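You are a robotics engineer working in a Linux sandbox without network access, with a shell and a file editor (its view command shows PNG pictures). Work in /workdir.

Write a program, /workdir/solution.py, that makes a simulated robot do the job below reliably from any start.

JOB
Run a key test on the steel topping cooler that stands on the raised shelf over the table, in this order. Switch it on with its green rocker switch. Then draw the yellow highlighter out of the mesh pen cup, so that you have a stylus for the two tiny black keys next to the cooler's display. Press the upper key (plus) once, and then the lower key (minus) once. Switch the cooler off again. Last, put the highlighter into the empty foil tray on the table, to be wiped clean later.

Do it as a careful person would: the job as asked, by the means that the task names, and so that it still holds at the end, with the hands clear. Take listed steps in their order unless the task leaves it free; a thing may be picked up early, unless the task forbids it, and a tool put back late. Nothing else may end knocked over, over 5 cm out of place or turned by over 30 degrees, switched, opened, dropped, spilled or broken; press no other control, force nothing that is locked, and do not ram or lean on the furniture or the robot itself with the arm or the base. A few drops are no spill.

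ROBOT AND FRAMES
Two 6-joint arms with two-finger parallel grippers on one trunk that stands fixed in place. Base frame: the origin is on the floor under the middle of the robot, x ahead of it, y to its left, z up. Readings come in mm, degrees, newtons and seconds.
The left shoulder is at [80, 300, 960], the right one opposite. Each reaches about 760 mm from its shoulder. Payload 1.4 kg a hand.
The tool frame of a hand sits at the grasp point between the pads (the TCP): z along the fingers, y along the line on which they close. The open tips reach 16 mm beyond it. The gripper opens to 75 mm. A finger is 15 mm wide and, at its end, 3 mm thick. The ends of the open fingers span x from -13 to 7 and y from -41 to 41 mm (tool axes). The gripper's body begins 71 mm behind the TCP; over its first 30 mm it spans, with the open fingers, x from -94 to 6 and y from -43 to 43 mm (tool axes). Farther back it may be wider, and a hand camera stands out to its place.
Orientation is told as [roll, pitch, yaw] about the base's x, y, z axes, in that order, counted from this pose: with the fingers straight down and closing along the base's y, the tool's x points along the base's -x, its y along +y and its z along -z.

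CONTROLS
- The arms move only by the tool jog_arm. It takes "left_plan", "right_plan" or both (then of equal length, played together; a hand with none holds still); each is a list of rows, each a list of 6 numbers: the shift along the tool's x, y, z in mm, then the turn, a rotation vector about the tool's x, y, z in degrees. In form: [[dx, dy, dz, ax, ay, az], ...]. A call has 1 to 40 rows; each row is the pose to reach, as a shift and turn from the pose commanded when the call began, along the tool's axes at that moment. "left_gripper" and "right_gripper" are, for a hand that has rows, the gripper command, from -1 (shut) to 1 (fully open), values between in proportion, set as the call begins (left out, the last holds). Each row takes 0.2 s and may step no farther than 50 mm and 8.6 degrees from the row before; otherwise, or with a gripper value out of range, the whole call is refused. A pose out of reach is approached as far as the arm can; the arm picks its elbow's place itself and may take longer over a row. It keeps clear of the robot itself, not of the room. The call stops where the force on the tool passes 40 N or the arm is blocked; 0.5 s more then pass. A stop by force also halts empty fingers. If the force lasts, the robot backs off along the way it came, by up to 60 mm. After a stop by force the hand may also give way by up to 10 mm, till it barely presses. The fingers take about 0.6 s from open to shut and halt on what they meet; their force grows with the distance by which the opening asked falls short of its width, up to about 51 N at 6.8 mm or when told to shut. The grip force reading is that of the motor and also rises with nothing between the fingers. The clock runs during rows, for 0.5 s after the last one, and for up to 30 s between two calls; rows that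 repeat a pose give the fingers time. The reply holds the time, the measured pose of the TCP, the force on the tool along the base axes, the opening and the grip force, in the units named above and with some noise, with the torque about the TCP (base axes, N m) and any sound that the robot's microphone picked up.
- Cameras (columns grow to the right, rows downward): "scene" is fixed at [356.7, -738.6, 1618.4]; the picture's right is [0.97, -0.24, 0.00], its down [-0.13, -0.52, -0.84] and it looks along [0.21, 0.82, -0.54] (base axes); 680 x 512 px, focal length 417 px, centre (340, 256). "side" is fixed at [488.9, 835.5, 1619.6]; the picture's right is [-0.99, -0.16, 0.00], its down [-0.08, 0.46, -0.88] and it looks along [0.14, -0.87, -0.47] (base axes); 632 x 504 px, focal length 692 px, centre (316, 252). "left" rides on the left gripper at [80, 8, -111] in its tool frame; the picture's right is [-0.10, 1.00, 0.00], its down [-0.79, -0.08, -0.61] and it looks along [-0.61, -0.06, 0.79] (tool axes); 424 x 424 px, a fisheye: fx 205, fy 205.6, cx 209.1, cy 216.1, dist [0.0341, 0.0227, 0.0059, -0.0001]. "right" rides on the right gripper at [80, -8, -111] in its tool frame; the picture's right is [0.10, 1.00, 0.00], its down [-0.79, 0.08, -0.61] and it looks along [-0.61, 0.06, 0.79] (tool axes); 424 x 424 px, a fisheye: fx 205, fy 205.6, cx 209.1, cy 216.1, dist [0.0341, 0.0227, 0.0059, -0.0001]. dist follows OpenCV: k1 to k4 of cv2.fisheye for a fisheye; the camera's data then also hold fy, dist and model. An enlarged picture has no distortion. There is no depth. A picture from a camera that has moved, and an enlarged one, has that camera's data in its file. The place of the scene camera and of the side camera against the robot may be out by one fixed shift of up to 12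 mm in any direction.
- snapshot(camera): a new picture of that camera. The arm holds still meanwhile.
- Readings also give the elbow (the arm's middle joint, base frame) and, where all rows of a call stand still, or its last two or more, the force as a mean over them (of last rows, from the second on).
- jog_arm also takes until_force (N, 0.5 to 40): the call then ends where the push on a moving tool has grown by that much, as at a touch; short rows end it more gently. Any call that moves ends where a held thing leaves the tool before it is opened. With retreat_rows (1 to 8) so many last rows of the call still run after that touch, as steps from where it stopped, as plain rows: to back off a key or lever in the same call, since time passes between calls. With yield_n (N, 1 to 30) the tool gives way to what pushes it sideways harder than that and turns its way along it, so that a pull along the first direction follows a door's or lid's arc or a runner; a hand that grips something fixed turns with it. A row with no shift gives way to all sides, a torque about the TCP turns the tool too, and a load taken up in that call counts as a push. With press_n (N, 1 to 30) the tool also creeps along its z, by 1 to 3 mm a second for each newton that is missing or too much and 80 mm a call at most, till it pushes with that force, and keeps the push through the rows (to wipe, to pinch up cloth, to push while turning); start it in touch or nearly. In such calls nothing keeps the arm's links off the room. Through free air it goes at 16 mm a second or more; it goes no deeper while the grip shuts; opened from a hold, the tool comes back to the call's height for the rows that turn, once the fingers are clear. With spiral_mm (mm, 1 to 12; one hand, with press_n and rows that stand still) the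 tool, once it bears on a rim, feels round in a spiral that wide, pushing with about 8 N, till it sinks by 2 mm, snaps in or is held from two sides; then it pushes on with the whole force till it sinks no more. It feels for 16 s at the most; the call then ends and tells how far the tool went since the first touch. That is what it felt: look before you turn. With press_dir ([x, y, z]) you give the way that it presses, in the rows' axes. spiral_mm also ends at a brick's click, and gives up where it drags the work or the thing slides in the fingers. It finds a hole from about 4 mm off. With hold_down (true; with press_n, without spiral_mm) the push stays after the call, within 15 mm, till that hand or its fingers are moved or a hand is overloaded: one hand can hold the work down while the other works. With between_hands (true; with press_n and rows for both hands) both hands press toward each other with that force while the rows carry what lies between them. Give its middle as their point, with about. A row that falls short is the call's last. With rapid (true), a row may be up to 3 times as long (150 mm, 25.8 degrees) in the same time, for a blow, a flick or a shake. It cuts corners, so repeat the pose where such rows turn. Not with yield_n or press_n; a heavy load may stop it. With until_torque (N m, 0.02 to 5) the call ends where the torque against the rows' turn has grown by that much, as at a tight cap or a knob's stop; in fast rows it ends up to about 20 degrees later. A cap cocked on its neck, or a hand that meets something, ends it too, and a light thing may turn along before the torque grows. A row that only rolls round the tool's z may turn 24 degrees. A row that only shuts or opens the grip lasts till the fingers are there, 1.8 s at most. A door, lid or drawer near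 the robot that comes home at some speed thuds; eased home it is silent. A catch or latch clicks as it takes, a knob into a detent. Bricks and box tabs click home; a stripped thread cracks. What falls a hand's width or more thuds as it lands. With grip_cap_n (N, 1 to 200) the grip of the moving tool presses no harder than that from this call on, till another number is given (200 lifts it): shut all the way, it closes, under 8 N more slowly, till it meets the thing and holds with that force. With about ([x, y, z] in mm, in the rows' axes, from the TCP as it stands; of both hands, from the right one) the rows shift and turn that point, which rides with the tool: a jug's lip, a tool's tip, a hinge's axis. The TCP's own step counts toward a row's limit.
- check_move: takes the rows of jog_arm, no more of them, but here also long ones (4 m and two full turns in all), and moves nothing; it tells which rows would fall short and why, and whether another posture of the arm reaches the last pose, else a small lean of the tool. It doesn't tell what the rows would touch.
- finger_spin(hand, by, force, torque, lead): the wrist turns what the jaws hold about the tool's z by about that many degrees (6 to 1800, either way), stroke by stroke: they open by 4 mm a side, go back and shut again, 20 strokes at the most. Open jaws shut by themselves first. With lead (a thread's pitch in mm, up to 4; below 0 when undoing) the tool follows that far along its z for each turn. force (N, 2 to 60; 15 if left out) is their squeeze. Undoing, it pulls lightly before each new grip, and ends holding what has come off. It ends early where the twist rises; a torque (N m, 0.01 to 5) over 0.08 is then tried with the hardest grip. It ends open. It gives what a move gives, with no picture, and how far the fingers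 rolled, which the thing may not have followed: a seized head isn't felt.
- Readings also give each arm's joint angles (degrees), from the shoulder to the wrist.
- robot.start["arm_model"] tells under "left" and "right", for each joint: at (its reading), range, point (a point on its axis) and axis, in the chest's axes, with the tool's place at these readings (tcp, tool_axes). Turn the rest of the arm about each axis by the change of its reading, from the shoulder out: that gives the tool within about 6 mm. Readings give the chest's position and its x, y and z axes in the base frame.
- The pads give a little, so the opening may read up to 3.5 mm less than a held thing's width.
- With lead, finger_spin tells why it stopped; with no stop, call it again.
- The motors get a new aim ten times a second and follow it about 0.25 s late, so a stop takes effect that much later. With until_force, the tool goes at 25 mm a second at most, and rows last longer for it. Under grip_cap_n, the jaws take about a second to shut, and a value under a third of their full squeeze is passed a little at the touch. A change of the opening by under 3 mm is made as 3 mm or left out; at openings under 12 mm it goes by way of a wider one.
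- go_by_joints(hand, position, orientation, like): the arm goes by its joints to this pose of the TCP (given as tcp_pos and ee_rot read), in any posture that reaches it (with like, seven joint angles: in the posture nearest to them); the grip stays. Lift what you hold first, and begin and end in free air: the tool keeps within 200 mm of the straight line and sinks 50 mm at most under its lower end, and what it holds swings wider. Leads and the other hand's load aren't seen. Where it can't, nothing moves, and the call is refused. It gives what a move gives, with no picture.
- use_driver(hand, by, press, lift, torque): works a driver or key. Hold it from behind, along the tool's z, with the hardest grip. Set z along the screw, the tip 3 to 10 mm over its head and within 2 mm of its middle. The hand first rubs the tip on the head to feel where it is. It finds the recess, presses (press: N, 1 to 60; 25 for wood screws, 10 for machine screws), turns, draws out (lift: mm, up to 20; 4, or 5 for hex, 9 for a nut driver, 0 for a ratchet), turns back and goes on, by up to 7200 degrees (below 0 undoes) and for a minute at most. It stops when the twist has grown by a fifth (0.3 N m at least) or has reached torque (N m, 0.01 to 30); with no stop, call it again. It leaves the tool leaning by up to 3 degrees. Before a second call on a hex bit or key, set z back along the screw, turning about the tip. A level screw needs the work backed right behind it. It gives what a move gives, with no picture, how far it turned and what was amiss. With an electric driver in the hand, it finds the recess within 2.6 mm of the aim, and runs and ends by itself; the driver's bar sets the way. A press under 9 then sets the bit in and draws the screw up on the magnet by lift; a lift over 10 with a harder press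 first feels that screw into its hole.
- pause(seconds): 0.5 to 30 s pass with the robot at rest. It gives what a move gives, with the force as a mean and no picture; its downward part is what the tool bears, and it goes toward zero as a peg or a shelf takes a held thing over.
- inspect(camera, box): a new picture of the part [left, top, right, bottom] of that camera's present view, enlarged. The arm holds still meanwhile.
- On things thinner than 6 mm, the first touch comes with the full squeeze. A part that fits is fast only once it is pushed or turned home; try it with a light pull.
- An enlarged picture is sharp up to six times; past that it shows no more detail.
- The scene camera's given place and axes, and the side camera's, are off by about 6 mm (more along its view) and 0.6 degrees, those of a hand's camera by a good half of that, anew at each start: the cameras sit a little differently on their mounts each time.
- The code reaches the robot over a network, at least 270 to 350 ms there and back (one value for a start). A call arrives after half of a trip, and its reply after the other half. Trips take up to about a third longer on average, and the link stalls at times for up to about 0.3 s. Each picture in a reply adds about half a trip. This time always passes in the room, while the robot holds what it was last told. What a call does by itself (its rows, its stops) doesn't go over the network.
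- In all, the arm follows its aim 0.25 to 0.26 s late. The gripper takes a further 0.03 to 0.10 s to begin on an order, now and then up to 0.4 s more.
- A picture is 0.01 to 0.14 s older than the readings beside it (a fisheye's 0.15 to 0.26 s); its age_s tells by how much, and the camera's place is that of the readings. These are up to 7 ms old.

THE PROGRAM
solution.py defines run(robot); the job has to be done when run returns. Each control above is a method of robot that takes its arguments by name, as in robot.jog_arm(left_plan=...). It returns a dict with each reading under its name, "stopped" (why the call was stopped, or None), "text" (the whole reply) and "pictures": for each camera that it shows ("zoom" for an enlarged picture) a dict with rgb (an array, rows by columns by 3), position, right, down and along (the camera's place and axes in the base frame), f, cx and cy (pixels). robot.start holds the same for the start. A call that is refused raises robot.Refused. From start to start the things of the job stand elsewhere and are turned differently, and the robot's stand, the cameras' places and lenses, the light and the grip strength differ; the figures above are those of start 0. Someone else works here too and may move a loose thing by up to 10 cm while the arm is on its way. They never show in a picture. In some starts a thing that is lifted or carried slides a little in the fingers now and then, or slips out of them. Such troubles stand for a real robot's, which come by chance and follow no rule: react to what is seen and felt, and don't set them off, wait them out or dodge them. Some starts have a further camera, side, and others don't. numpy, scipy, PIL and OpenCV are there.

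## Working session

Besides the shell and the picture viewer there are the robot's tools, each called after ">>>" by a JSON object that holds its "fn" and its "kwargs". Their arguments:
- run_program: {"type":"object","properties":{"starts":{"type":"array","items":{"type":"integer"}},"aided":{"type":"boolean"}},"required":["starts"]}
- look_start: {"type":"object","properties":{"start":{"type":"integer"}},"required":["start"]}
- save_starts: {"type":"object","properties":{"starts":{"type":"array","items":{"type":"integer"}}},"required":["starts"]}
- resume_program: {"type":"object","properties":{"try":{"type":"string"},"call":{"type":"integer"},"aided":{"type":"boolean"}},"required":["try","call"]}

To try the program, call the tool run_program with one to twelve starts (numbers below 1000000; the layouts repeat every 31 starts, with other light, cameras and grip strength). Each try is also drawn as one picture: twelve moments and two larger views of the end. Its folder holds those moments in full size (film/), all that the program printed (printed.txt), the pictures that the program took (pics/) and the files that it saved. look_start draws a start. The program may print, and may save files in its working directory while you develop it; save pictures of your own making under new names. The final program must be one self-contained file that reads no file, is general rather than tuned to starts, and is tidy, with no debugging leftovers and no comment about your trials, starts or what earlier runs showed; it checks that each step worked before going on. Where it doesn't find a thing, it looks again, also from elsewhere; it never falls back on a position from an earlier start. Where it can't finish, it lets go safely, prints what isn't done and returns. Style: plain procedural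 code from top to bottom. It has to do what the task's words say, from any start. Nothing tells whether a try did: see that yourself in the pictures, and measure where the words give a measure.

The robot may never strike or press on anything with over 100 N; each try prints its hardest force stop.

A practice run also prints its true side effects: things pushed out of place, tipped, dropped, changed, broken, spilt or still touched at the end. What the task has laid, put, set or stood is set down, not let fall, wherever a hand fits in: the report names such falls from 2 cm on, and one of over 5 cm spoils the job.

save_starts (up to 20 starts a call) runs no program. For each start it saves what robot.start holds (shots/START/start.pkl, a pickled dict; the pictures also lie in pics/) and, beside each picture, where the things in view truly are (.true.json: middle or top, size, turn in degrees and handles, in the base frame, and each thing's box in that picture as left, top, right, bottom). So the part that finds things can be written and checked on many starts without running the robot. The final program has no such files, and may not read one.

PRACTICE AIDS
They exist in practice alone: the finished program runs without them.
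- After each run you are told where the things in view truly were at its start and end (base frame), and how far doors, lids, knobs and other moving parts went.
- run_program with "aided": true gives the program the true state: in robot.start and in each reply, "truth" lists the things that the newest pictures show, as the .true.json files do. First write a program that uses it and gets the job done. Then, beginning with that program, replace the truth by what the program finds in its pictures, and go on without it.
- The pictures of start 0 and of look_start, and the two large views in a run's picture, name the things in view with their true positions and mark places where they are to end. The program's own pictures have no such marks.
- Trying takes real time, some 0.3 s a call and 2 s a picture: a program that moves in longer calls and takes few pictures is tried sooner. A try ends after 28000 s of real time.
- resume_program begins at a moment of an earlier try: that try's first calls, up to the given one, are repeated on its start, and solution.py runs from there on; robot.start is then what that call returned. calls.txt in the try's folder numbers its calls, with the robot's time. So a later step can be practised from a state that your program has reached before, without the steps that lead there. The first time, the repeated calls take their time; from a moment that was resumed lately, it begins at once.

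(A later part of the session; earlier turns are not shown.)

>>> {"fn": "run_program", "kwargs": {"starts": [0,1,4,13]}}

```text
start 0: the program ran to its end; ended at 885 s after 490 calls; force stops 3, the hardest at 40 N; side effects: none; picture: runs/010_start0/film.png
truly, at the start (base frame, mm): topping cooler power switch middle [760.0, 372.0, 1250.0], turned to -7.0 degrees (shut -7.0, open 7.0); highlighter middle [595.0, 58.0, 914.0], turned 7.0 degrees; topping cooler warmer key middle [761.0, 342.0, 1210.0], slid to -0.0 (shut 0.0, open 2.0); topping cooler colder key middle [761.0, 342.0, 1191.0], slid to -0.0 (shut 0.0, open 2.0); foil tray middle [678.0, -114.0, 871.0], turned 22.0 degrees; mesh pen cup middle [608.0, 62.0, 899.0], turned 7.0 degrees; pan divider bar middle [736.0, 400.0, 1115.0], turned 8.0 degrees
truly, at the end (base frame, mm): topping cooler power switch middle [760.0, 372.0, 1250.0], turned to -7.0 degrees (shut -7.0, open 7.0); highlighter middle [484.0, 236.0, 862.0], turned -161.0 degrees; topping cooler warmer key middle [761.0, 342.0, 1210.0], slid to -0.0 (shut 0.0, open 2.0); topping cooler colder key middle [761.0, 342.0, 1191.0], slid to -0.0 (shut 0.0, open 2.0); foil tray middle [678.0, -114.0, 871.0], turned 22.0 degrees; pan divider bar middle [736.0, 400.0, 1115.0], turned 8.0 degrees
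truly, parts that move: topping cooler power switch turns from -7 (shut) to 7 (open) degrees: -7 at the start, -7 to 7 on the way, -7 at the end; topping cooler warmer key slides from 0 (shut) to 2 (open) mm: -0 at the start, -0 to 1.3 on the way, -0 at the end; topping cooler colder key slides from 0 (shut) to 2 (open) mm: -0 at the start, -0 to 1.7 on the way, -0 at the end; desk fan speed dial turns from 0 (shut) to 180 (open) degrees: 0 at the start, 0 to 0 on the way, 0 at the end; tape roll turns from 0 (shut) to 360 (open) degrees: -0 at the start, -0 to -0 on the way, -0 at the end
Setback: the arm was stopped
Setback: the arm was stopped
Setback: the arm was stopped
Setback: the stylus doesn't come to its place
Setback: the tray is out of reach
Setback: the tray is out of reach
Setback: the tray is out of reach
Setback: the tray is out of reach
Setback: the tray is out of reach
Setback: the tray is out of reach
Setback: the tray is out of reach
Setback: the highlighter slipped out of the fingers
Not done: put the highlighter into the tray, take the hands away

start 1: the program ran to its end; ended at 312 s after 203 calls; force stops 0; side effects: none; picture: runs/010_start1/film.png
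truly, at the start (base frame, mm): topping cooler power switch middle [752.0, -408.0, 1250.0], turned to -7.0 degrees (shut -7.0, open 7.0); highlighter middle [401.0, -456.0, 914.0], turned -48.0 degrees; topping cooler warmer key middle [728.0, -426.0, 1210.0], slid to -0.0 (shut 0.0, open 2.0); topping cooler colder key middle [728.0, -426.0, 1191.0], slid to -0.0 (shut 0.0, open 2.0); foil tray middle [232.0, -586.0, 871.0], turned -153.0 degrees; mesh pen cup middle [411.0, -464.0, 899.0], turned -48.0 degrees; pan divider bar middle [761.0, -372.0, 1115.0], turned -47.0 degrees; power adaptor middle [675.0, -651.0, 865.0], turned -33.0 degrees; pail lid middle [509.0, -408.0, 458.0], turned -126.0 degrees
truly, at the end (base frame, mm): topping cooler power switch middle [752.0, -408.0, 1250.0], turned to -7.0 degrees (shut -7.0, open 7.0); highlighter middle [551.0, -326.0, 857.0], turned 40.0 degrees; topping cooler warmer key middle [728.0, -426.0, 1210.0], slid to -0.0 (shut 0.0, open 2.0); topping cooler colder key middle [728.0, -426.0, 1191.0], slid to -0.0 (shut 0.0, open 2.0); foil tray middle [232.0, -586.0, 871.0], turned -153.0 degrees; mesh pen cup middle [410.0, -463.0, 899.0], turned -48.0 degrees; pan divider bar middle [761.0, -372.0, 1115.0], turned -47.0 degrees
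truly, parts that move: topping cooler power switch turns from -7 (shut) to 7 (open) degrees: -7 at the start, -7 to -2.9 on the way, -7 at the end; topping cooler warmer key slides from 0 (shut) to 2 (open) mm: -0 at the start, -0 to -0 on the way, -0 at the end; topping cooler colder key slides from 0 (shut) to 2 (open) mm: -0 at the start, -0 to -0 on the way, -0 at the end; tape roll turns from 0 (shut) to 360 (open) degrees: -0 at the start, -0 to -0 on the way, -0 at the end
Setback: the panel is hidden
Setback: the panel is hidden
Setback: the panel is hidden
Setback: the rocker didn't flip
Setback: the rocker didn't flip
Setback: the rocker didn't flip
Setback: the rocker didn't flip
Setback: the rocker didn't flip
Not done: switch the cooler on, draw the highlighter, press plus, press minus, switch the cooler off, put the highlighter into the tray, take the hands away

start 4: the program ran to its end; ended at 416 s after 204 calls; force stops 0; side effects: none; picture: runs/010_start4/film.png
truly, at the start (base frame, mm): topping cooler power switch middle [403.0, 762.0, 1250.0], turned to -7.0 degrees (shut -7.0, open 7.0); highlighter middle [443.0, 411.0, 914.0], turned 41.0 degrees; topping cooler warmer key middle [421.0, 738.0, 1210.0], slid to -0.0 (shut 0.0, open 2.0); topping cooler colder key middle [421.0, 738.0, 1191.0], slid to -0.0 (shut 0.0, open 2.0); foil tray middle [699.0, 296.0, 871.0], turned 138.0 degrees; mesh pen cup middle [451.0, 420.0, 899.0], turned 41.0 degrees
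truly, at the end (base frame, mm): topping cooler power switch middle [403.0, 762.0, 1250.0], turned to -7.0 degrees (shut -7.0, open 7.0); highlighter middle [443.0, 411.0, 914.0], turned 41.0 degrees; topping cooler warmer key middle [421.0, 738.0, 1210.0], slid to -0.0 (shut 0.0, open 2.0); topping cooler colder key middle [421.0, 738.0, 1191.0], slid to -0.0 (shut 0.0, open 2.0); foil tray middle [699.0, 296.0, 871.0], turned 138.0 degrees; mesh pen cup middle [451.0, 420.0, 899.0], turned 41.0 degrees
truly, parts that move: topping cooler power switch turns from -7 (shut) to 7 (open) degrees: -7 at the start, -7 to -7 on the way, -7 at the end; topping cooler warmer key slides from 0 (shut) to 2 (open) mm: -0 at the start, -0 to -0 on the way, -0 at the end; topping cooler colder key slides from 0 (shut) to 2 (open) mm: -0 at the start, -0 to -0 on the way, -0 at the end
Setback: the panel could not be measured
Setback: the panel could not be measured
Setback: the panel could not be measured
Setback: the panel could not be measured
Setback: the panel could not be measured
Setback: the panel could not be measured
Setback: the panel could not be measured
Setback: the panel could not be measured
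Not done: find the things, switch the cooler on, draw the highlighter, press plus, press minus, switch the cooler off, put the highlighter into the tray, take the hands away

start 13: the program ran to its end; ended at 404 s after 250 calls; force stops 0; side effects: none; picture: runs/010_start13/film.png
truly, at the start (base frame, mm): topping cooler power switch middle [806.0, 249.0, 1250.0], turned to -7.0 degrees (shut -7.0, open 7.0); highlighter middle [578.0, -22.0, 914.0], turned -5.0 degrees; topping cooler warmer key middle [800.0, 220.0, 1210.0], slid to -0.0 (shut 0.0, open 2.0); topping cooler colder key middle [800.0, 220.0, 1191.0], slid to -0.0 (shut 0.0, open 2.0); foil tray middle [512.0, -320.0, 871.0], turned -78.0 degrees; mesh pen cup middle [591.0, -21.0, 899.0], turned -5.0 degrees
truly, at the end (base frame, mm): topping cooler power switch middle [806.0, 249.0, 1250.0], turned to -7.0 degrees (shut -7.0, open 7.0); highlighter middle [526.0, -316.0, 861.0], turned -167.0 degrees; topping cooler warmer key middle [800.0, 220.0, 1210.0], slid to -0.0 (shut 0.0, open 2.0); topping cooler colder key middle [800.0, 220.0, 1191.0], slid to -0.0 (shut 0.0, open 2.0); foil tray middle [512.0, -320.0, 871.0], turned -78.0 degrees; pan divider bar middle [787.0, 282.0, 1115.0], turned -5.0 degrees; mesh pen cup middle [590.0, -22.0, 899.0], turned -6.0 degrees
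truly, parts that move: topping cooler power switch turns from -7 (shut) to 7 (open) degrees: -7 at the start, -7 to 7 on the way, -7 at the end; topping cooler warmer key slides from 0 (shut) to 2 (open) mm: -0 at the start, -0 to 2 on the way, -0 at the end; topping cooler colder key slides from 0 (shut) to 2 (open) mm: -0 at the start, -0 to 2 on the way, -0 at the end; desk fan speed dial turns from 0 (shut) to 180 (open) degrees: 0 at the start, 0 to 0 on the way, 0 at the end; tape roll turns from 0 (shut) to 360 (open) degrees: -0 at the start, -0 to -0 on the way, -0 at the end; tray sealer power switch turns from -7 (shut) to 7 (open) degrees: -7 at the start, -7 to -7 on the way, -7 at the end
Setback: the rocker didn't flip
Setback: the rocker didn't flip
Setback: the rocker didn't flip
Setback: the rocker didn't flip
```

```bash
cd /workdir && ls && wc -l src/*.py dev/*.py
```

```text
dev
lv.py
mk.sh
mont.py
pics
pv.py
reach.py
runs
shots
solution.py
src
start0
summ.py
t1.py
t10.py
t11.py
t12.py
t13.py
t2.py
t3.py
t4.py
t5.py
t6.py
t7.py
t8.py
t9.py
v
   81 src/a_geom.py
   97 src/b_cam.py
   60 src/c_arm.py
  121 src/d_fit.py
   90 src/d_pen.py
   35 src/d_tray.py
  319 src/e_move.py
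   81 src/f_panel.py
  159 src/g_pen.py
  112 src/h_press.py
  106 src/i_tray.py
   67 src/z_run.py
   37 dev/cal2.py
   33 dev/cal3.py
   55 dev/cal_panel.py
    6 dev/data.py
   61 dev/dbg.py
   23 dev/e1.py
   30 dev/e2.py
   30 dev/e3.py
   37 dev/e4.py
   31 dev/e5.py
   41 dev/e6.py
   86 dev/lib.py
 1798 total
```

```bash
cd /workdir && cat src/a_geom.py src/b_cam.py src/c_arm.py
```

```text
import cv2
import numpy as np
from scipy import ndimage
from scipy.optimize import least_squares
from scipy.spatial.transform import Rotation

# ---------------------------------------------------------------- geometry (mm, degrees)

UP = np.array([0.0, 0.0, 1.0])
FINGERS_DOWN = np.diag([-1.0, 1.0, -1.0])


def unit(v):
    v = np.asarray(v, float)
    return v / (np.linalg.norm(v, axis=-1, keepdims=True) + 1e-12)


def length(v):
    return np.linalg.norm(v, axis=-1)


def turn(vector):
    return Rotation.from_rotvec(np.radians(vector)).as_matrix()


def turn_of(R):
    return np.degrees(Rotation.from_matrix(R).as_rotvec())


def pose(R, p):
    R, p = np.asarray(R, float), np.asarray(p, float)
    T = np.zeros(np.broadcast_shapes(R.shape[:-2], p.shape[:-1]) + (4, 4))
    T[..., :3, :3], T[..., :3, 3], T[..., 3, 3] = R, p, 1
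    return T


def shift(p):
    return pose(np.eye(3), p)


def step(d):
    """The pose of a shift d[:3] and a turn d[3:]."""
    d = np.asarray(d, float)
    return pose(turn(d[..., 3:]), d[..., :3])


def step_of(T):
    return np.concatenate([T[..., :3, 3], turn_of(T[..., :3, :3])], -1)


def inv(T):
    return np.linalg.inv(T)


def carry(T, points):
    """Points of a frame, told in its parent; T may be a stack of poses."""
    points = np.asarray(points, float)
    moved = np.atleast_2d(points) @ np.swapaxes(T[..., :3, :3], -1, -2) + T[..., None, :3, 3]
    return moved if points.ndim > 1 else moved[..., 0, :]


def axes(z, y):
    """The orientation with this z axis and a y axis as near to y as can be."""
    z = unit(z)
    x = unit(np.cross(y, z))
    return np.stack([x, np.cross(z, x), z], -1)


def grid(*ranges):
    return np.stack(np.meshgrid(*ranges, indexing="ij"), -1).reshape(-1, len(ranges)).astype(float)


def angle(a, b):
    return np.degrees(np.arccos(np.clip(np.sum(unit(a) * unit(b), -1), -1, 1)))


def box_distance(points, half):
    """How far points lie outside a box round the origin (below 0: inside)."""
    beyond = np.abs(points) - half
    return length(np.maximum(beyond, 0)) + np.minimum(beyond.max(-1), 0)


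# ---------------------------------------------------------------- pictures

def camera_pose(picture):
    R = np.c_[picture["right"], picture["down"], picture["along"]]
    return pose(Rotation.from_matrix(R).as_matrix(), picture["position"])


def fisheye_radius(picture, theta):
    k = picture["dist"]
    return theta * np.polyval([k[3], k[2], k[1], k[0], 1], theta ** 2)


def pixels(picture, points):
    """Where points of the camera's frame show (column, row)."""
    xy, z = points[..., :2], points[..., 2:]
    if picture.get("model") == "fisheye":
        r = length(xy)[..., None] + 1e-9
        xy = xy / r * fisheye_radius(picture, np.arctan2(r, z))
    else:
        xy = xy / np.maximum(z, 1e-3)
    return xy * [picture["f"], picture.get("fy", picture["f"])] + [picture["cx"] - 0.5, picture["cy"] - 0.5]


def rays(picture, uv):
    """Unit directions, in the camera's frame, of these pixels."""
    xy = (np.asarray(uv, float) + 0.5 - [picture["cx"], picture["cy"]]) / [picture["f"], picture.get("fy", picture["f"])]
    r = length(xy)[..., None] + 1e-9
    if picture.get("model") == "fisheye":
        table = np.linspace(0, 1.6, 400)
        theta = np.interp(r, fisheye_radius(picture, table), table)
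    else:
        theta = np.arctan(r)
    return np.concatenate([xy / r * np.sin(theta), np.cos(theta)], -1)


def room_rays(picture, uv):
    return rays(picture, uv) @ picture["pose"][:3, :3].T


def inside(picture, uv, margin=2):
    rows, columns = picture["rgb"].shape[:2]
    return np.all((uv >= margin) & (uv <= [columns - 1 - margin, rows - 1 - margin]), -1)


def sample(image, uv):
    return ndimage.map_coordinates(image, [uv[..., 1], uv[..., 0]], order=1, mode="nearest")


def colours(picture, blur=0.7):
    return cv2.GaussianBlur(picture["rgb"].astype(np.float32), (0, 0), blur)


def brightness(picture, blur=0.7):
    return colours(picture, blur).mean(2)


def blobs(mask, least):
    """The connected patches of a mask as arrays of pixels, the largest first."""
    count, labels, stats, _ = cv2.connectedComponentsWithStats(mask.astype(np.uint8))
    order = sorted(range(1, count), key=lambda i: -stats[i, cv2.CC_STAT_AREA])
    return [np.argwhere(labels == i)[:, ::-1] for i in order[:12] if stats[i, cv2.CC_STAT_AREA] >= least]


def outline(picture, T, parts, spacing=3.0, trim=0.0):
    """Points on the silhouettes of convex parts, their outward normals in the picture and their part numbers."""
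    points, ahead, owner = [], [], []
    for number, part in enumerate(parts):
        seen = carry(T, part)
        flat = seen @ axes(seen.mean(0), [0.01, 1, 0])
        hull = cv2.convexHull((1000 * flat[:, :2] / flat[:, 2:]).astype(np.float32), returnPoints=False).ravel()
        ring = np.r_[hull, hull[0]]
        sides = length(np.diff(pixels(picture, seen[ring]), axis=0)) + 1e-9
        ends = np.r_[0, np.cumsum(sides)]
        at = np.arange(spacing / 2, ends[-1], max(spacing, ends[-1] / 400))
        side = np.searchsorted(ends, at) - 1
        keep = np.minimum(at - ends[side], ends[side + 1] - at) >= trim
        at, side = at[keep], side[keep]
        first, last = part[ring[side]], part[ring[side + 1]]
        points.append(first + (last - first) * ((at - ends[side]) / sides[side])[:, None])
        ahead.append(unit(last - first))
        owner.append(np.full(len(at), number))
    points, ahead = np.concatenate(points), np.concatenate(ahead)
    tangent = unit(pixels(picture, carry(T, points + 0.05 * ahead)) - pixels(picture, carry(T, points)))
    return points, tangent[:, ::-1] * [1, -1], np.concatenate(owner)


def find_edges(image, uv, normals, reach):
    """Along each normal, the place where the image rises most steeply, and that rise."""
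    offsets = np.arange(-reach - 1, reach + 1.01, 0.5)
    profile = sample(image, uv[:, None] + offsets[:, None] * normals[:, None])
    rise = ndimage.gaussian_filter1d(profile, 1.2, axis=1, order=1, mode="nearest") * 2
    best = 1 + np.argmax((rise * (1 - 0.3 * np.abs(offsets) / (reach + 1)))[:, 1:-1], 1)
    before, peak, after = (rise[np.arange(len(uv)), best + k] for k in (-1, 0, 1))
    fine = np.clip(0.5 * (before - after) / np.minimum(before - 2 * peak + after, -1e-6), -1, 1)
    return uv + (offsets[best] + 0.5 * fine)[:, None] * normals, np.where(np.abs(offsets[best]) <= reach, peak, 0)


# ---------------------------------------------------------------- the arms' kinematics

JOINTS = [0, 1, 3, 4, 5, 6]
FINGERS_AHEAD = turn([0, -90, 0]) @ FINGERS_DOWN
AHEAD, LEFT = np.eye(3)[:2]


def arm_geometry(start, hand):
    """The links as complex numbers (outward, up) in the arm's plane at zero joint angles."""
    model, chest = start["arm_model"][hand], np.array(start["chest position"])
    q = np.array(model["at"])[JOINTS]
    point, axis = np.array(model["point"])[JOINTS] + chest, unit(np.array(model["axis"])[JOINTS])
    R = np.array(model["tool_axes"]).T
    wrist = point[5] + axis[5] * ((point[4] - point[5]) @ axis[5])
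    outward = np.cross(axis[1], UP)
    links = np.diff([point[0], point[1], point[2], point[3], wrist], axis=0) @ (outward + 1j * UP)
    links = links * np.exp(1j * np.radians(np.r_[0, np.cumsum(q[1:4])]))
    swing_axis = turn(axis[1] * (q[1:4].sum() - 90)) @ UP
    signs = np.sign([axis[0] @ UP, 1, 1, 1, axis[4] @ swing_axis, axis[5] @ R[:, 2]])
    limits = np.array(model["range"], float)[JOINTS]
    limits[2, 0] = np.degrees(np.angle(links[2] / links[1]))
    return dict(foot=point[0], links=links, signs=signs, limits=limits, tcp=R.T @ (model["tcp"] + chest - wrist))


def skeleton(arm, q):
    """Shoulder, elbow and the two wrist points."""
    yaw = np.radians(q[..., 0] * arm["signs"][0])[..., None]
    pitch = np.concatenate([np.zeros_like(yaw), np.cumsum(q[..., 1:4], -1)], -1)
    plane = np.cumsum(arm["links"] * np.exp(-1j * np.radians(pitch)), -1)
    return arm["foot"] + np.stack([plane.real * np.cos(yaw), plane.real * np.sin(yaw), plane.imag], -1)


def forward(arm, q):
    q = np.asarray(q, float)
    a = (q - [0, 0, 0, 0, 90, 0]) * arm["signs"]
    R = (turn(a[..., :1] * UP) @ turn((a[..., 1:4].sum(-1, keepdims=True) - 90) * LEFT)
         @ turn(a[..., 4:5] * UP) @ turn(a[..., 5:] * AHEAD) @ FINGERS_AHEAD)
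    return pose(R, skeleton(arm, q)[..., 3, :] + R @ arm["tcp"])


def inverse(arm, T):
    """Joint angles for a pose, and the degrees to spare at the nearest joint limit (below 0: out of reach)."""
    R = T[..., :3, :3]
    wrist = T[..., :3, 3] - R @ arm["tcp"] - arm["foot"]
    yaw = np.degrees(np.arctan2(wrist[..., 1], wrist[..., 0]))
    M = turn(-yaw[..., None] * UP) @ R @ FINGERS_AHEAD.T
    pitch = np.degrees(np.arctan2(-M[..., 2, 0], M[..., 0, 0])) + 90
    swing = np.degrees(np.arcsin(np.clip(M[..., 1, 0], -1, 1)))
    roll = np.degrees(np.arctan2(-M[..., 1, 2], M[..., 1, 1]))
    shoulder, upper, fore, short = arm["links"]
    span = length(wrist[..., :2]) + 1j * wrist[..., 2] - shoulder - short * np.exp(-1j * np.radians(pitch))
    bend = np.arccos(np.clip((abs(span) ** 2 - abs(upper) ** 2 - abs(fore) ** 2) / (2 * abs(upper * fore)), -1, 1))
    elbow = bend + np.angle(fore / upper)
    lift = np.degrees(np.angle((upper + fore * np.exp(-1j * elbow)) / span))
    elbow = np.degrees(elbow)
    q = np.stack([yaw, lift, elbow, pitch - lift - elbow, swing, roll], -1) * arm["signs"] + [0, 0, 0, 0, 90, 0]
    spare = np.minimum(q - arm["limits"][:, 0], arm["limits"][:, 1] - q).min(-1)
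    return q, spare - np.maximum(abs(span) - abs(upper) - abs(fore), 0)
```

```bash
cd /workdir && cat src/e_move.py
```

```text
# ---------------------------------------------------------------- the robot's state and its calibration

HANDS = ("left", "right")
FRICTION_BAND = np.array([0.22, 0.65, 0.5, 0.45, 0.3, 0.2])
STIFFNESS = np.array([80.0, 80, 80, 10, 10, 10])


class Stuck(Exception):
    """A step could not be done."""


def new_rig(robot):
    rig = dict(robot=robot, reading=robot.start, panel=None, cup=None, tray=None, pen=None, holder=None, grasp=None,
               sights=[], heard="", random=np.random.default_rng(0))
    for hand in HANDS:
        rig[hand] = arm_geometry(robot.start, hand)
        mount = inv(read_tool(rig, hand)) @ camera_pose(robot.start["pictures"][hand])
        rig[hand].update(mount=mount, mount_error=np.zeros(6), offsets=np.zeros(6), command=None, fingertips=[],
                         lag=np.outer([-1, 1], FRICTION_BAND))
    return rig


def other(hand):
    return HANDS[hand == "left"]


def nearer_hand(rig, frame):
    return min(HANDS, key=lambda hand: length(frame[:3, 3] - rig[hand]["foot"]))


def read_tool(rig, hand):
    R = Rotation.from_euler("xyz", rig["reading"][hand + "_ee_rot"], degrees=True).as_matrix()
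    return pose(R @ FINGERS_DOWN, rig["reading"][hand + "_tcp_pos"])


def opening(rig, hand):
    return rig["reading"][hand + "_grip_width"]


def jacobian(arm, q, point=(0, 0, 0)):
    """mm that a point of the tool moves for a degree of each joint."""
    return (carry(forward(arm, q + 0.01 * np.eye(6)), point) - carry(forward(arm, q), point)).T / 0.01


def joints(rig, hand):
    """The true joint angles: the readings, sharpened by the read tool position, plus the calibrated offsets."""
    arm = rig[hand]
    q = np.array(rig["reading"][hand + "_joint angles"], float)[JOINTS]
    J = jacobian(arm, q)
    miss = read_tool(rig, hand)[:3, 3] - forward(arm, q)[:3, 3]
    return q + J.T @ np.linalg.solve(J @ J.T + 4 * np.eye(3), miss) + arm["offsets"]


def tool_pose(rig, hand):
    return forward(rig[hand], joints(rig, hand))


def mount(rig, hand):
    return rig[hand]["mount"] @ step(rig[hand]["mount_error"])


def photograph(rig, camera, around=None, margin=8):
    """A picture, enlarged round these points of the room if given; its "pose" is the camera's best known pose."""
    lens = rig["robot"].start["pictures"][camera]
    place = tool_pose(rig, camera) @ mount(rig, camera) if camera in HANDS else camera_pose(lens)
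    if around is None:
        picture = rig["robot"].snapshot(camera=camera)["pictures"][camera]
    else:
        uv = pixels(lens, carry(inv(place), around))
        size = np.array(lens["rgb"].shape[1::-1])
        half = np.clip(np.ptp(uv, axis=0).max() / 2 + margin, 30, 120)
        middle = np.clip((uv.min(0) + uv.max(0)) / 2, half, size - half)
        box = [int(v) for v in np.r_[middle - half, middle + half]]
        picture = rig["robot"].inspect(camera=camera, box=box)["pictures"]["zoom"]
    return dict(picture, pose=place)


def calibrate(rig):
    """Fit the joints' offsets, the hand cameras' mounts and the panel's place to all that has been seen of them."""
    def unpack(x):
        return dict(left=x[:12], right=x[12:24]), pose(turn(x[27] * UP), x[24:27])

    def misses(x):
        errors, panel = unpack(x)
        out = [[(x[26] - ROCKER_Z) / 2]]
        for hand in HANDS:
            out.append(errors[hand] / [0.8, 1, 1, 2, 2, 2, 3, 3, 5, 0.3, 0.3, 0.3])
            if rig[hand]["fingertips"]:
                seen = np.median(rig[hand]["fingertips"], 0)
                out.append((carry(rig[hand]["mount"] @ step(errors[hand][6:]), seen) - FINGERTIP) / 0.2)
        for hand, q, seen, weight in rig["sights"]:
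            camera = forward(rig[hand], q + errors[hand][:6]) @ rig[hand]["mount"] @ step(errors[hand][6:])
            out.append(weight @ step_of(inv(camera @ seen) @ panel))
        return np.concatenate(out)

    known = [rig[hand][part] for hand in HANDS for part in ("offsets", "mount_error")]
    x = np.concatenate(known + [step_of(rig["panel"])[[0, 1, 2, 5]]])
    errors, rig["panel"] = unpack(least_squares(misses, x, loss="soft_l1", f_scale=2.5).x)
    for hand in HANDS:
        rig[hand].update(offsets=errors[hand][:6], mount_error=errors[hand][6:])


# ---------------------------------------------------------------- keeping clear

HAND_BALLS = np.array([[-19, -20, -92, 26], [-19, 20, -92, 26], [-69, -20, -92, 26], [-69, 20, -92, 26],
                       [-44, 0, -125, 36], [-44, 0, -166, 46], [10, 0, -125, 14], [45, 0, -120, 14], [82, 0, -116, 24]])
FINGER_BALLS = np.array([[0, 1, 11, 5], [3, 2, 2, 6], [-8, 2, 4, 6], [-17, 2, -4, 6], [1, 5, -12, 9], [-14, 5, -15, 9],
                         [-28, 5, -19, 9], [-3, 10, -32, 13], [-26, 10, -35, 13], [-48, 9, -41, 13],
                         [-8, 14, -55, 18], [-40, 14, -58, 18], [-74, 12, -56, 17]])
FURNITURE = [([-4, -208, -142], [420, 1100, 330]), ([-64, -205, -185], [420, 1100, -126]),
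             ([-64, -200, -400], [-20, -150, -142]), ([-314, -2500, -445], [450, 1500, -400]),
             ([-65, -1090, -400], [420, -685, -280]), ([110, -1090, -400], [420, -685, 0])]
STAND = [([-130, -390, 0], [130, 390, 895]), ([-90, -70, 0], [70, 70, 1800])]
ABOVE_THINGS = TABLE_Z + 128


def balls(rig, hand, q, width=None):
    """Balls (centres and radii) that cover the arm, the hand and what it holds."""
    arm = rig[hand]
    half = (opening(rig, hand) if width is None else width) / 2
    own = [HAND_BALLS] + [(FINGER_BALLS + [0, half, 0, 0]) * [1, side, 1, 1] for side in (-1, 1)]
    if rig["holder"] == hand:
        own.append(np.c_[carry(rig["grasp"], grid([-5, 5], [0], np.linspace(-52, 52, 8))), np.full(16, 7)])
    own = np.concatenate(own)
    bones = skeleton(arm, q)
    along = np.array([[0.5, 0.5, 0, 0], [0, 1, 0, 0], [0, 0.75, 0.25, 0], [0, 0.5, 0.5, 0], [0, 0.25, 0.75, 0], [0, 0, 1, 0]])
    short = unit(bones[..., 3, :] - bones[..., 2, :])
    motor = bones[..., 3, :] + 55 * np.cross(short, unit(np.cross(UP, bones[..., 0, :] - arm["foot"])))
    centres = np.concatenate([along @ bones, motor[..., None, :], carry(forward(arm, q), own[:, :3])], -2)
    return centres, np.r_[np.full(7, 42), own[:, 3]]


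def gaps(rig, hand, q, width=None, beside=None, high=False):
    """For each ball of an arm in these postures, the gap to the room and to the other arm (in the postures beside).

    With high, all the space in which loose things may stand on the table counts as taken.
    The fingertips and the highlighter, which are meant to touch things, are given 10 mm of grace.
    """
    centres, radii = balls(rig, hand, q, width)
    others, sizes = balls(rig, other(hand), joints(rig, other(hand)) if beside is None else beside,
                          None if beside is None else width)
    found = [(length(centres[..., None, :] - others[..., None, :, :]) - sizes).min(-1)]
    boxes = [(np.eye(4), box) for box in STAND] + [(rig["panel"], box) for box in FURNITURE]
    for frame, box in boxes + [(rig["pen"], [-PEN_HALF, PEN_HALF])]:
        if frame is not None:
            found.append(box_distance(carry(inv(frame), centres) - np.mean(box, 0), np.ptp(box, axis=0) / 2))
    for frame, half, rounding, height in ((rig["cup"], [0, 0], 41, 98), (rig["tray"], TRAY_RIM[:2] - 22, 18, 42)):
        if frame is not None:
            local = carry(inv(frame), centres)
            found.append(np.hypot(box_distance(local[..., :2], half) - rounding, np.maximum(local[..., 2] - height, 0)) - 3)
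    if high:
        found.append(centres[..., 2] - ABOVE_THINGS)
    return np.min(found, 0) - radii + 10 * (radii < 10)


def cheapest(cost, allowed):
    """The number of the cheapest choice of finite cost that passes a test (of many numbers at once), or None."""
    order = np.argsort(cost)[:min(np.isfinite(cost).sum(), 8000)]
    for first in range(0, len(order), 200):
        part = order[first:first + 200]
        passed = part[allowed(part)]
        if len(passed):
            return passed[0]
    return None


def strain(spare):
    """The cost of a posture with so many degrees to spare."""
    return np.where(spare > 5, 40 / np.maximum(spare, 1), np.inf)


def best_pose(rig, hand, poses, cost, room, **options):
    """The number of the cheapest pose that the arm can take with so much room, or None."""
    q, spare = inverse(rig[hand], poses)
    return cheapest(cost + strain(spare), lambda part: gaps(rig, hand, q[part], **options).min(-1) > room)


def route(rig, hand, goal):
    """Postures that lead to the goal with room to spare, by way of one more if the straight way is tight."""
    start = joints(rig, hand)
    wanted = {high: np.minimum(gaps(rig, hand, np.array([start, goal]), high=high).min(0) - 4, 35) for high in (True, False)}

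    def clear(*way):
        points = np.concatenate([np.linspace(a, b, 25) for a, b in zip(way, way[1:])])
        return all((gaps(rig, hand, points, high=high) >= least).all() for high, least in wanted.items())

    if clear(start, goal):
        return [goal]
    vias = (start + (goal - start) * rig["random"].random((500, 1))
            + rig["random"].normal(size=(500, 6)) * [15, 22, 22, 25, 15, 15])
    vias = np.clip(vias, rig[hand]["limits"][:, 0] + 8, rig[hand]["limits"][:, 1] - 8)
    for via in vias[np.argsort(length(vias - start) + length(vias - goal))]:
        if clear(start, via) and clear(via, goal):
            return [via, goal]
    raise Stuck("the arm has no clear way")


# ---------------------------------------------------------------- moving

def jog(rig, hand, rows, width=None, **options):
    if width is not None:
        options[hand + "_gripper"] = float(np.clip(width / 37.5 - 1, -1, 1))
    options[hand + "_plan"] = np.asarray(rows, float).tolist()
    rig["reading"] = rig["robot"].jog_arm(**options)
    rig["heard"] += " ".join(line for line in rig["reading"]["text"].splitlines() if line.startswith("heard"))
    return rig["reading"]


def set_fingers(rig, hand, width, **options):
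    return jog(rig, hand, np.zeros((3, 6)), width, **options)


def check_hold(rig):
    if rig["holder"] and opening(rig, rig["holder"]) < 8:
        rig["holder"] = None
        raise Stuck("the highlighter slipped out of the fingers")


def anchor(rig, hand):
    """Command the pose where the hand is, so that the commanded pose, which rows count from, is known."""
    arm = rig[hand]
    arm["command"] = joints(rig, hand) - arm["offsets"]
    try:
        rig["reading"] = rig["robot"].go_by_joints(
            hand=hand, position=rig["reading"][hand + "_tcp_pos"], orientation=rig["reading"][hand + "_ee_rot"],
            like=rig["reading"][hand + "_joint angles"])
    except rig["robot"].Refused:
        pass


def command(rig, hand, aims, pace=35.0):
    """Lead the motors' aim through these joint angles, at up to pace mm a row."""
    arm = rig[hand]
    way = [arm["command"]]
    for aim in aims:
        aim = np.clip(aim - arm["offsets"], arm["limits"][:, 0] + 1, arm["limits"][:, 1] - 1)
        fine = np.linspace(way[-1], aim, 41)
        moves = step_of(inv(forward(arm, fine[:-1])) @ forward(arm, fine[1:]))
        count = int(40 * max(length(moves[:, :3]).max() / pace, length(moves[:, 3:]).max() / 7,
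                             np.abs(aim - way[-1]).max() / 360)) + 1
        way += list(np.linspace(way[-1], aim, count + 1)[1:])
    way.append(way[-1])
    for first in range(1, len(way), 40):
        part = np.array(way[first:first + 40])
        reply = jog(rig, hand, step_of(inv(forward(arm, arm["command"])) @ forward(arm, part)))
        arm["command"] = part[-1]
        if reply["stopped"] or "out of reach" in reply["text"]:
            anchor(rig, hand)
            check_hold(rig)
            raise Stuck("the arm was stopped")
        check_hold(rig)


def spring(rig, hand):
    """How far each joint's aim is ahead of the joint."""
    return rig[hand]["command"] + rig[hand]["offsets"] - joints(rig, hand)


def past_friction(rig, hand, way):
    """Aims that take the joints through these postures: each is ahead by what friction holds its joint back."""
    aims, ahead = [], spring(rig, hand)
    for before, after in zip(way, way[1:]):
        needed = np.where(np.abs(after - before) < 0.03, ahead, np.choose(after > before, rig[hand]["lag"]))
        if np.abs(needed - ahead).max() > 0.3:
            aims.append(before + needed)
        aims.append(after + needed)
        ahead = needed
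    return aims


def follow(rig, hand, postures, pace=35.0, learn=True):
    """Move through postures, and learn from where the joints stop how far friction holds them back."""
    way = [joints(rig, hand)] + list(postures)
    command(rig, hand, past_friction(rig, hand, way), pace)
    for lag, sign in zip(rig[hand]["lag"], (-1, 1)):
        moved = learn & (sign * (way[-1] - way[-2]) >= 0.03)
        lag += 0.6 * moved * (sign * np.clip(sign * spring(rig, hand), -FRICTION_BAND, 3 * FRICTION_BAND) - lag)


def travel(rig, hand, goal):
    """Go to a posture or a pose through free air."""
    follow(rig, hand, route(rig, hand, goal if np.ndim(goal) == 1 else inverse(rig[hand], goal)[0]))


def straight(rig, hand, start, end, pace):
    """Postures along the straight way between two poses."""
    move = step_of(inv(start) @ end)
    count = int(max(length(move[:3]) / pace, length(move[3:]) / 5)) + 1
    return inverse(rig[hand], start @ step(np.linspace(0 * move, move, count + 1)[1:]))[0]


def glide(rig, hand, T, pace=10.0, learn=True):
    """Move the tool to a pose in a straight line, at pace mm a row."""
    follow(rig, hand, straight(rig, hand, tool_pose(rig, hand), T, pace), learn=learn)


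def aim_camera(rig, hand, target, distance, bearing=0.0):
    """Take a hand to where its camera looks down on a place, from so many degrees aside if it can. False if it can't."""
    toward = target - rig[hand]["foot"]
    yaw, pitch, back = grid(np.arange(-48, 49, 8), np.arange(10, 91, 8), distance + np.arange(0, 400, 15)).T
    R = turn((yaw + np.degrees(np.arctan2(toward[1], toward[0])))[:, None] * UP) @ turn(pitch[:, None] * LEFT) @ FINGERS_AHEAD
    poses = pose(R, target) @ shift(back[:, None] * [0.1, 0, -1] - mount(rig, hand)[:3, 3])
    best = best_pose(rig, hand, poses, back / 40 + np.abs(yaw - bearing) / 10 + np.abs(pitch - 66) / 12, 30, high=True)
    if best is not None:
        travel(rig, hand, poses[best])
    return best is not None


def viewpoints(rig):
    """Cameras that overlook the table: the fixed ones, then the hands' cameras, taken to one place after another."""
    yield from (camera for camera in rig["robot"].start["pictures"] if camera not in HANDS)
    for y in (-400, -50, -650, 250):
        target = carry(rig["panel"], [-150, y, -400])
        for hand in sorted(HANDS, key=lambda hand: length(target - rig[hand]["foot"])):
            if aim_camera(rig, hand, target, 380):
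                yield hand
                travel(rig, hand, lookout(rig, hand))
```

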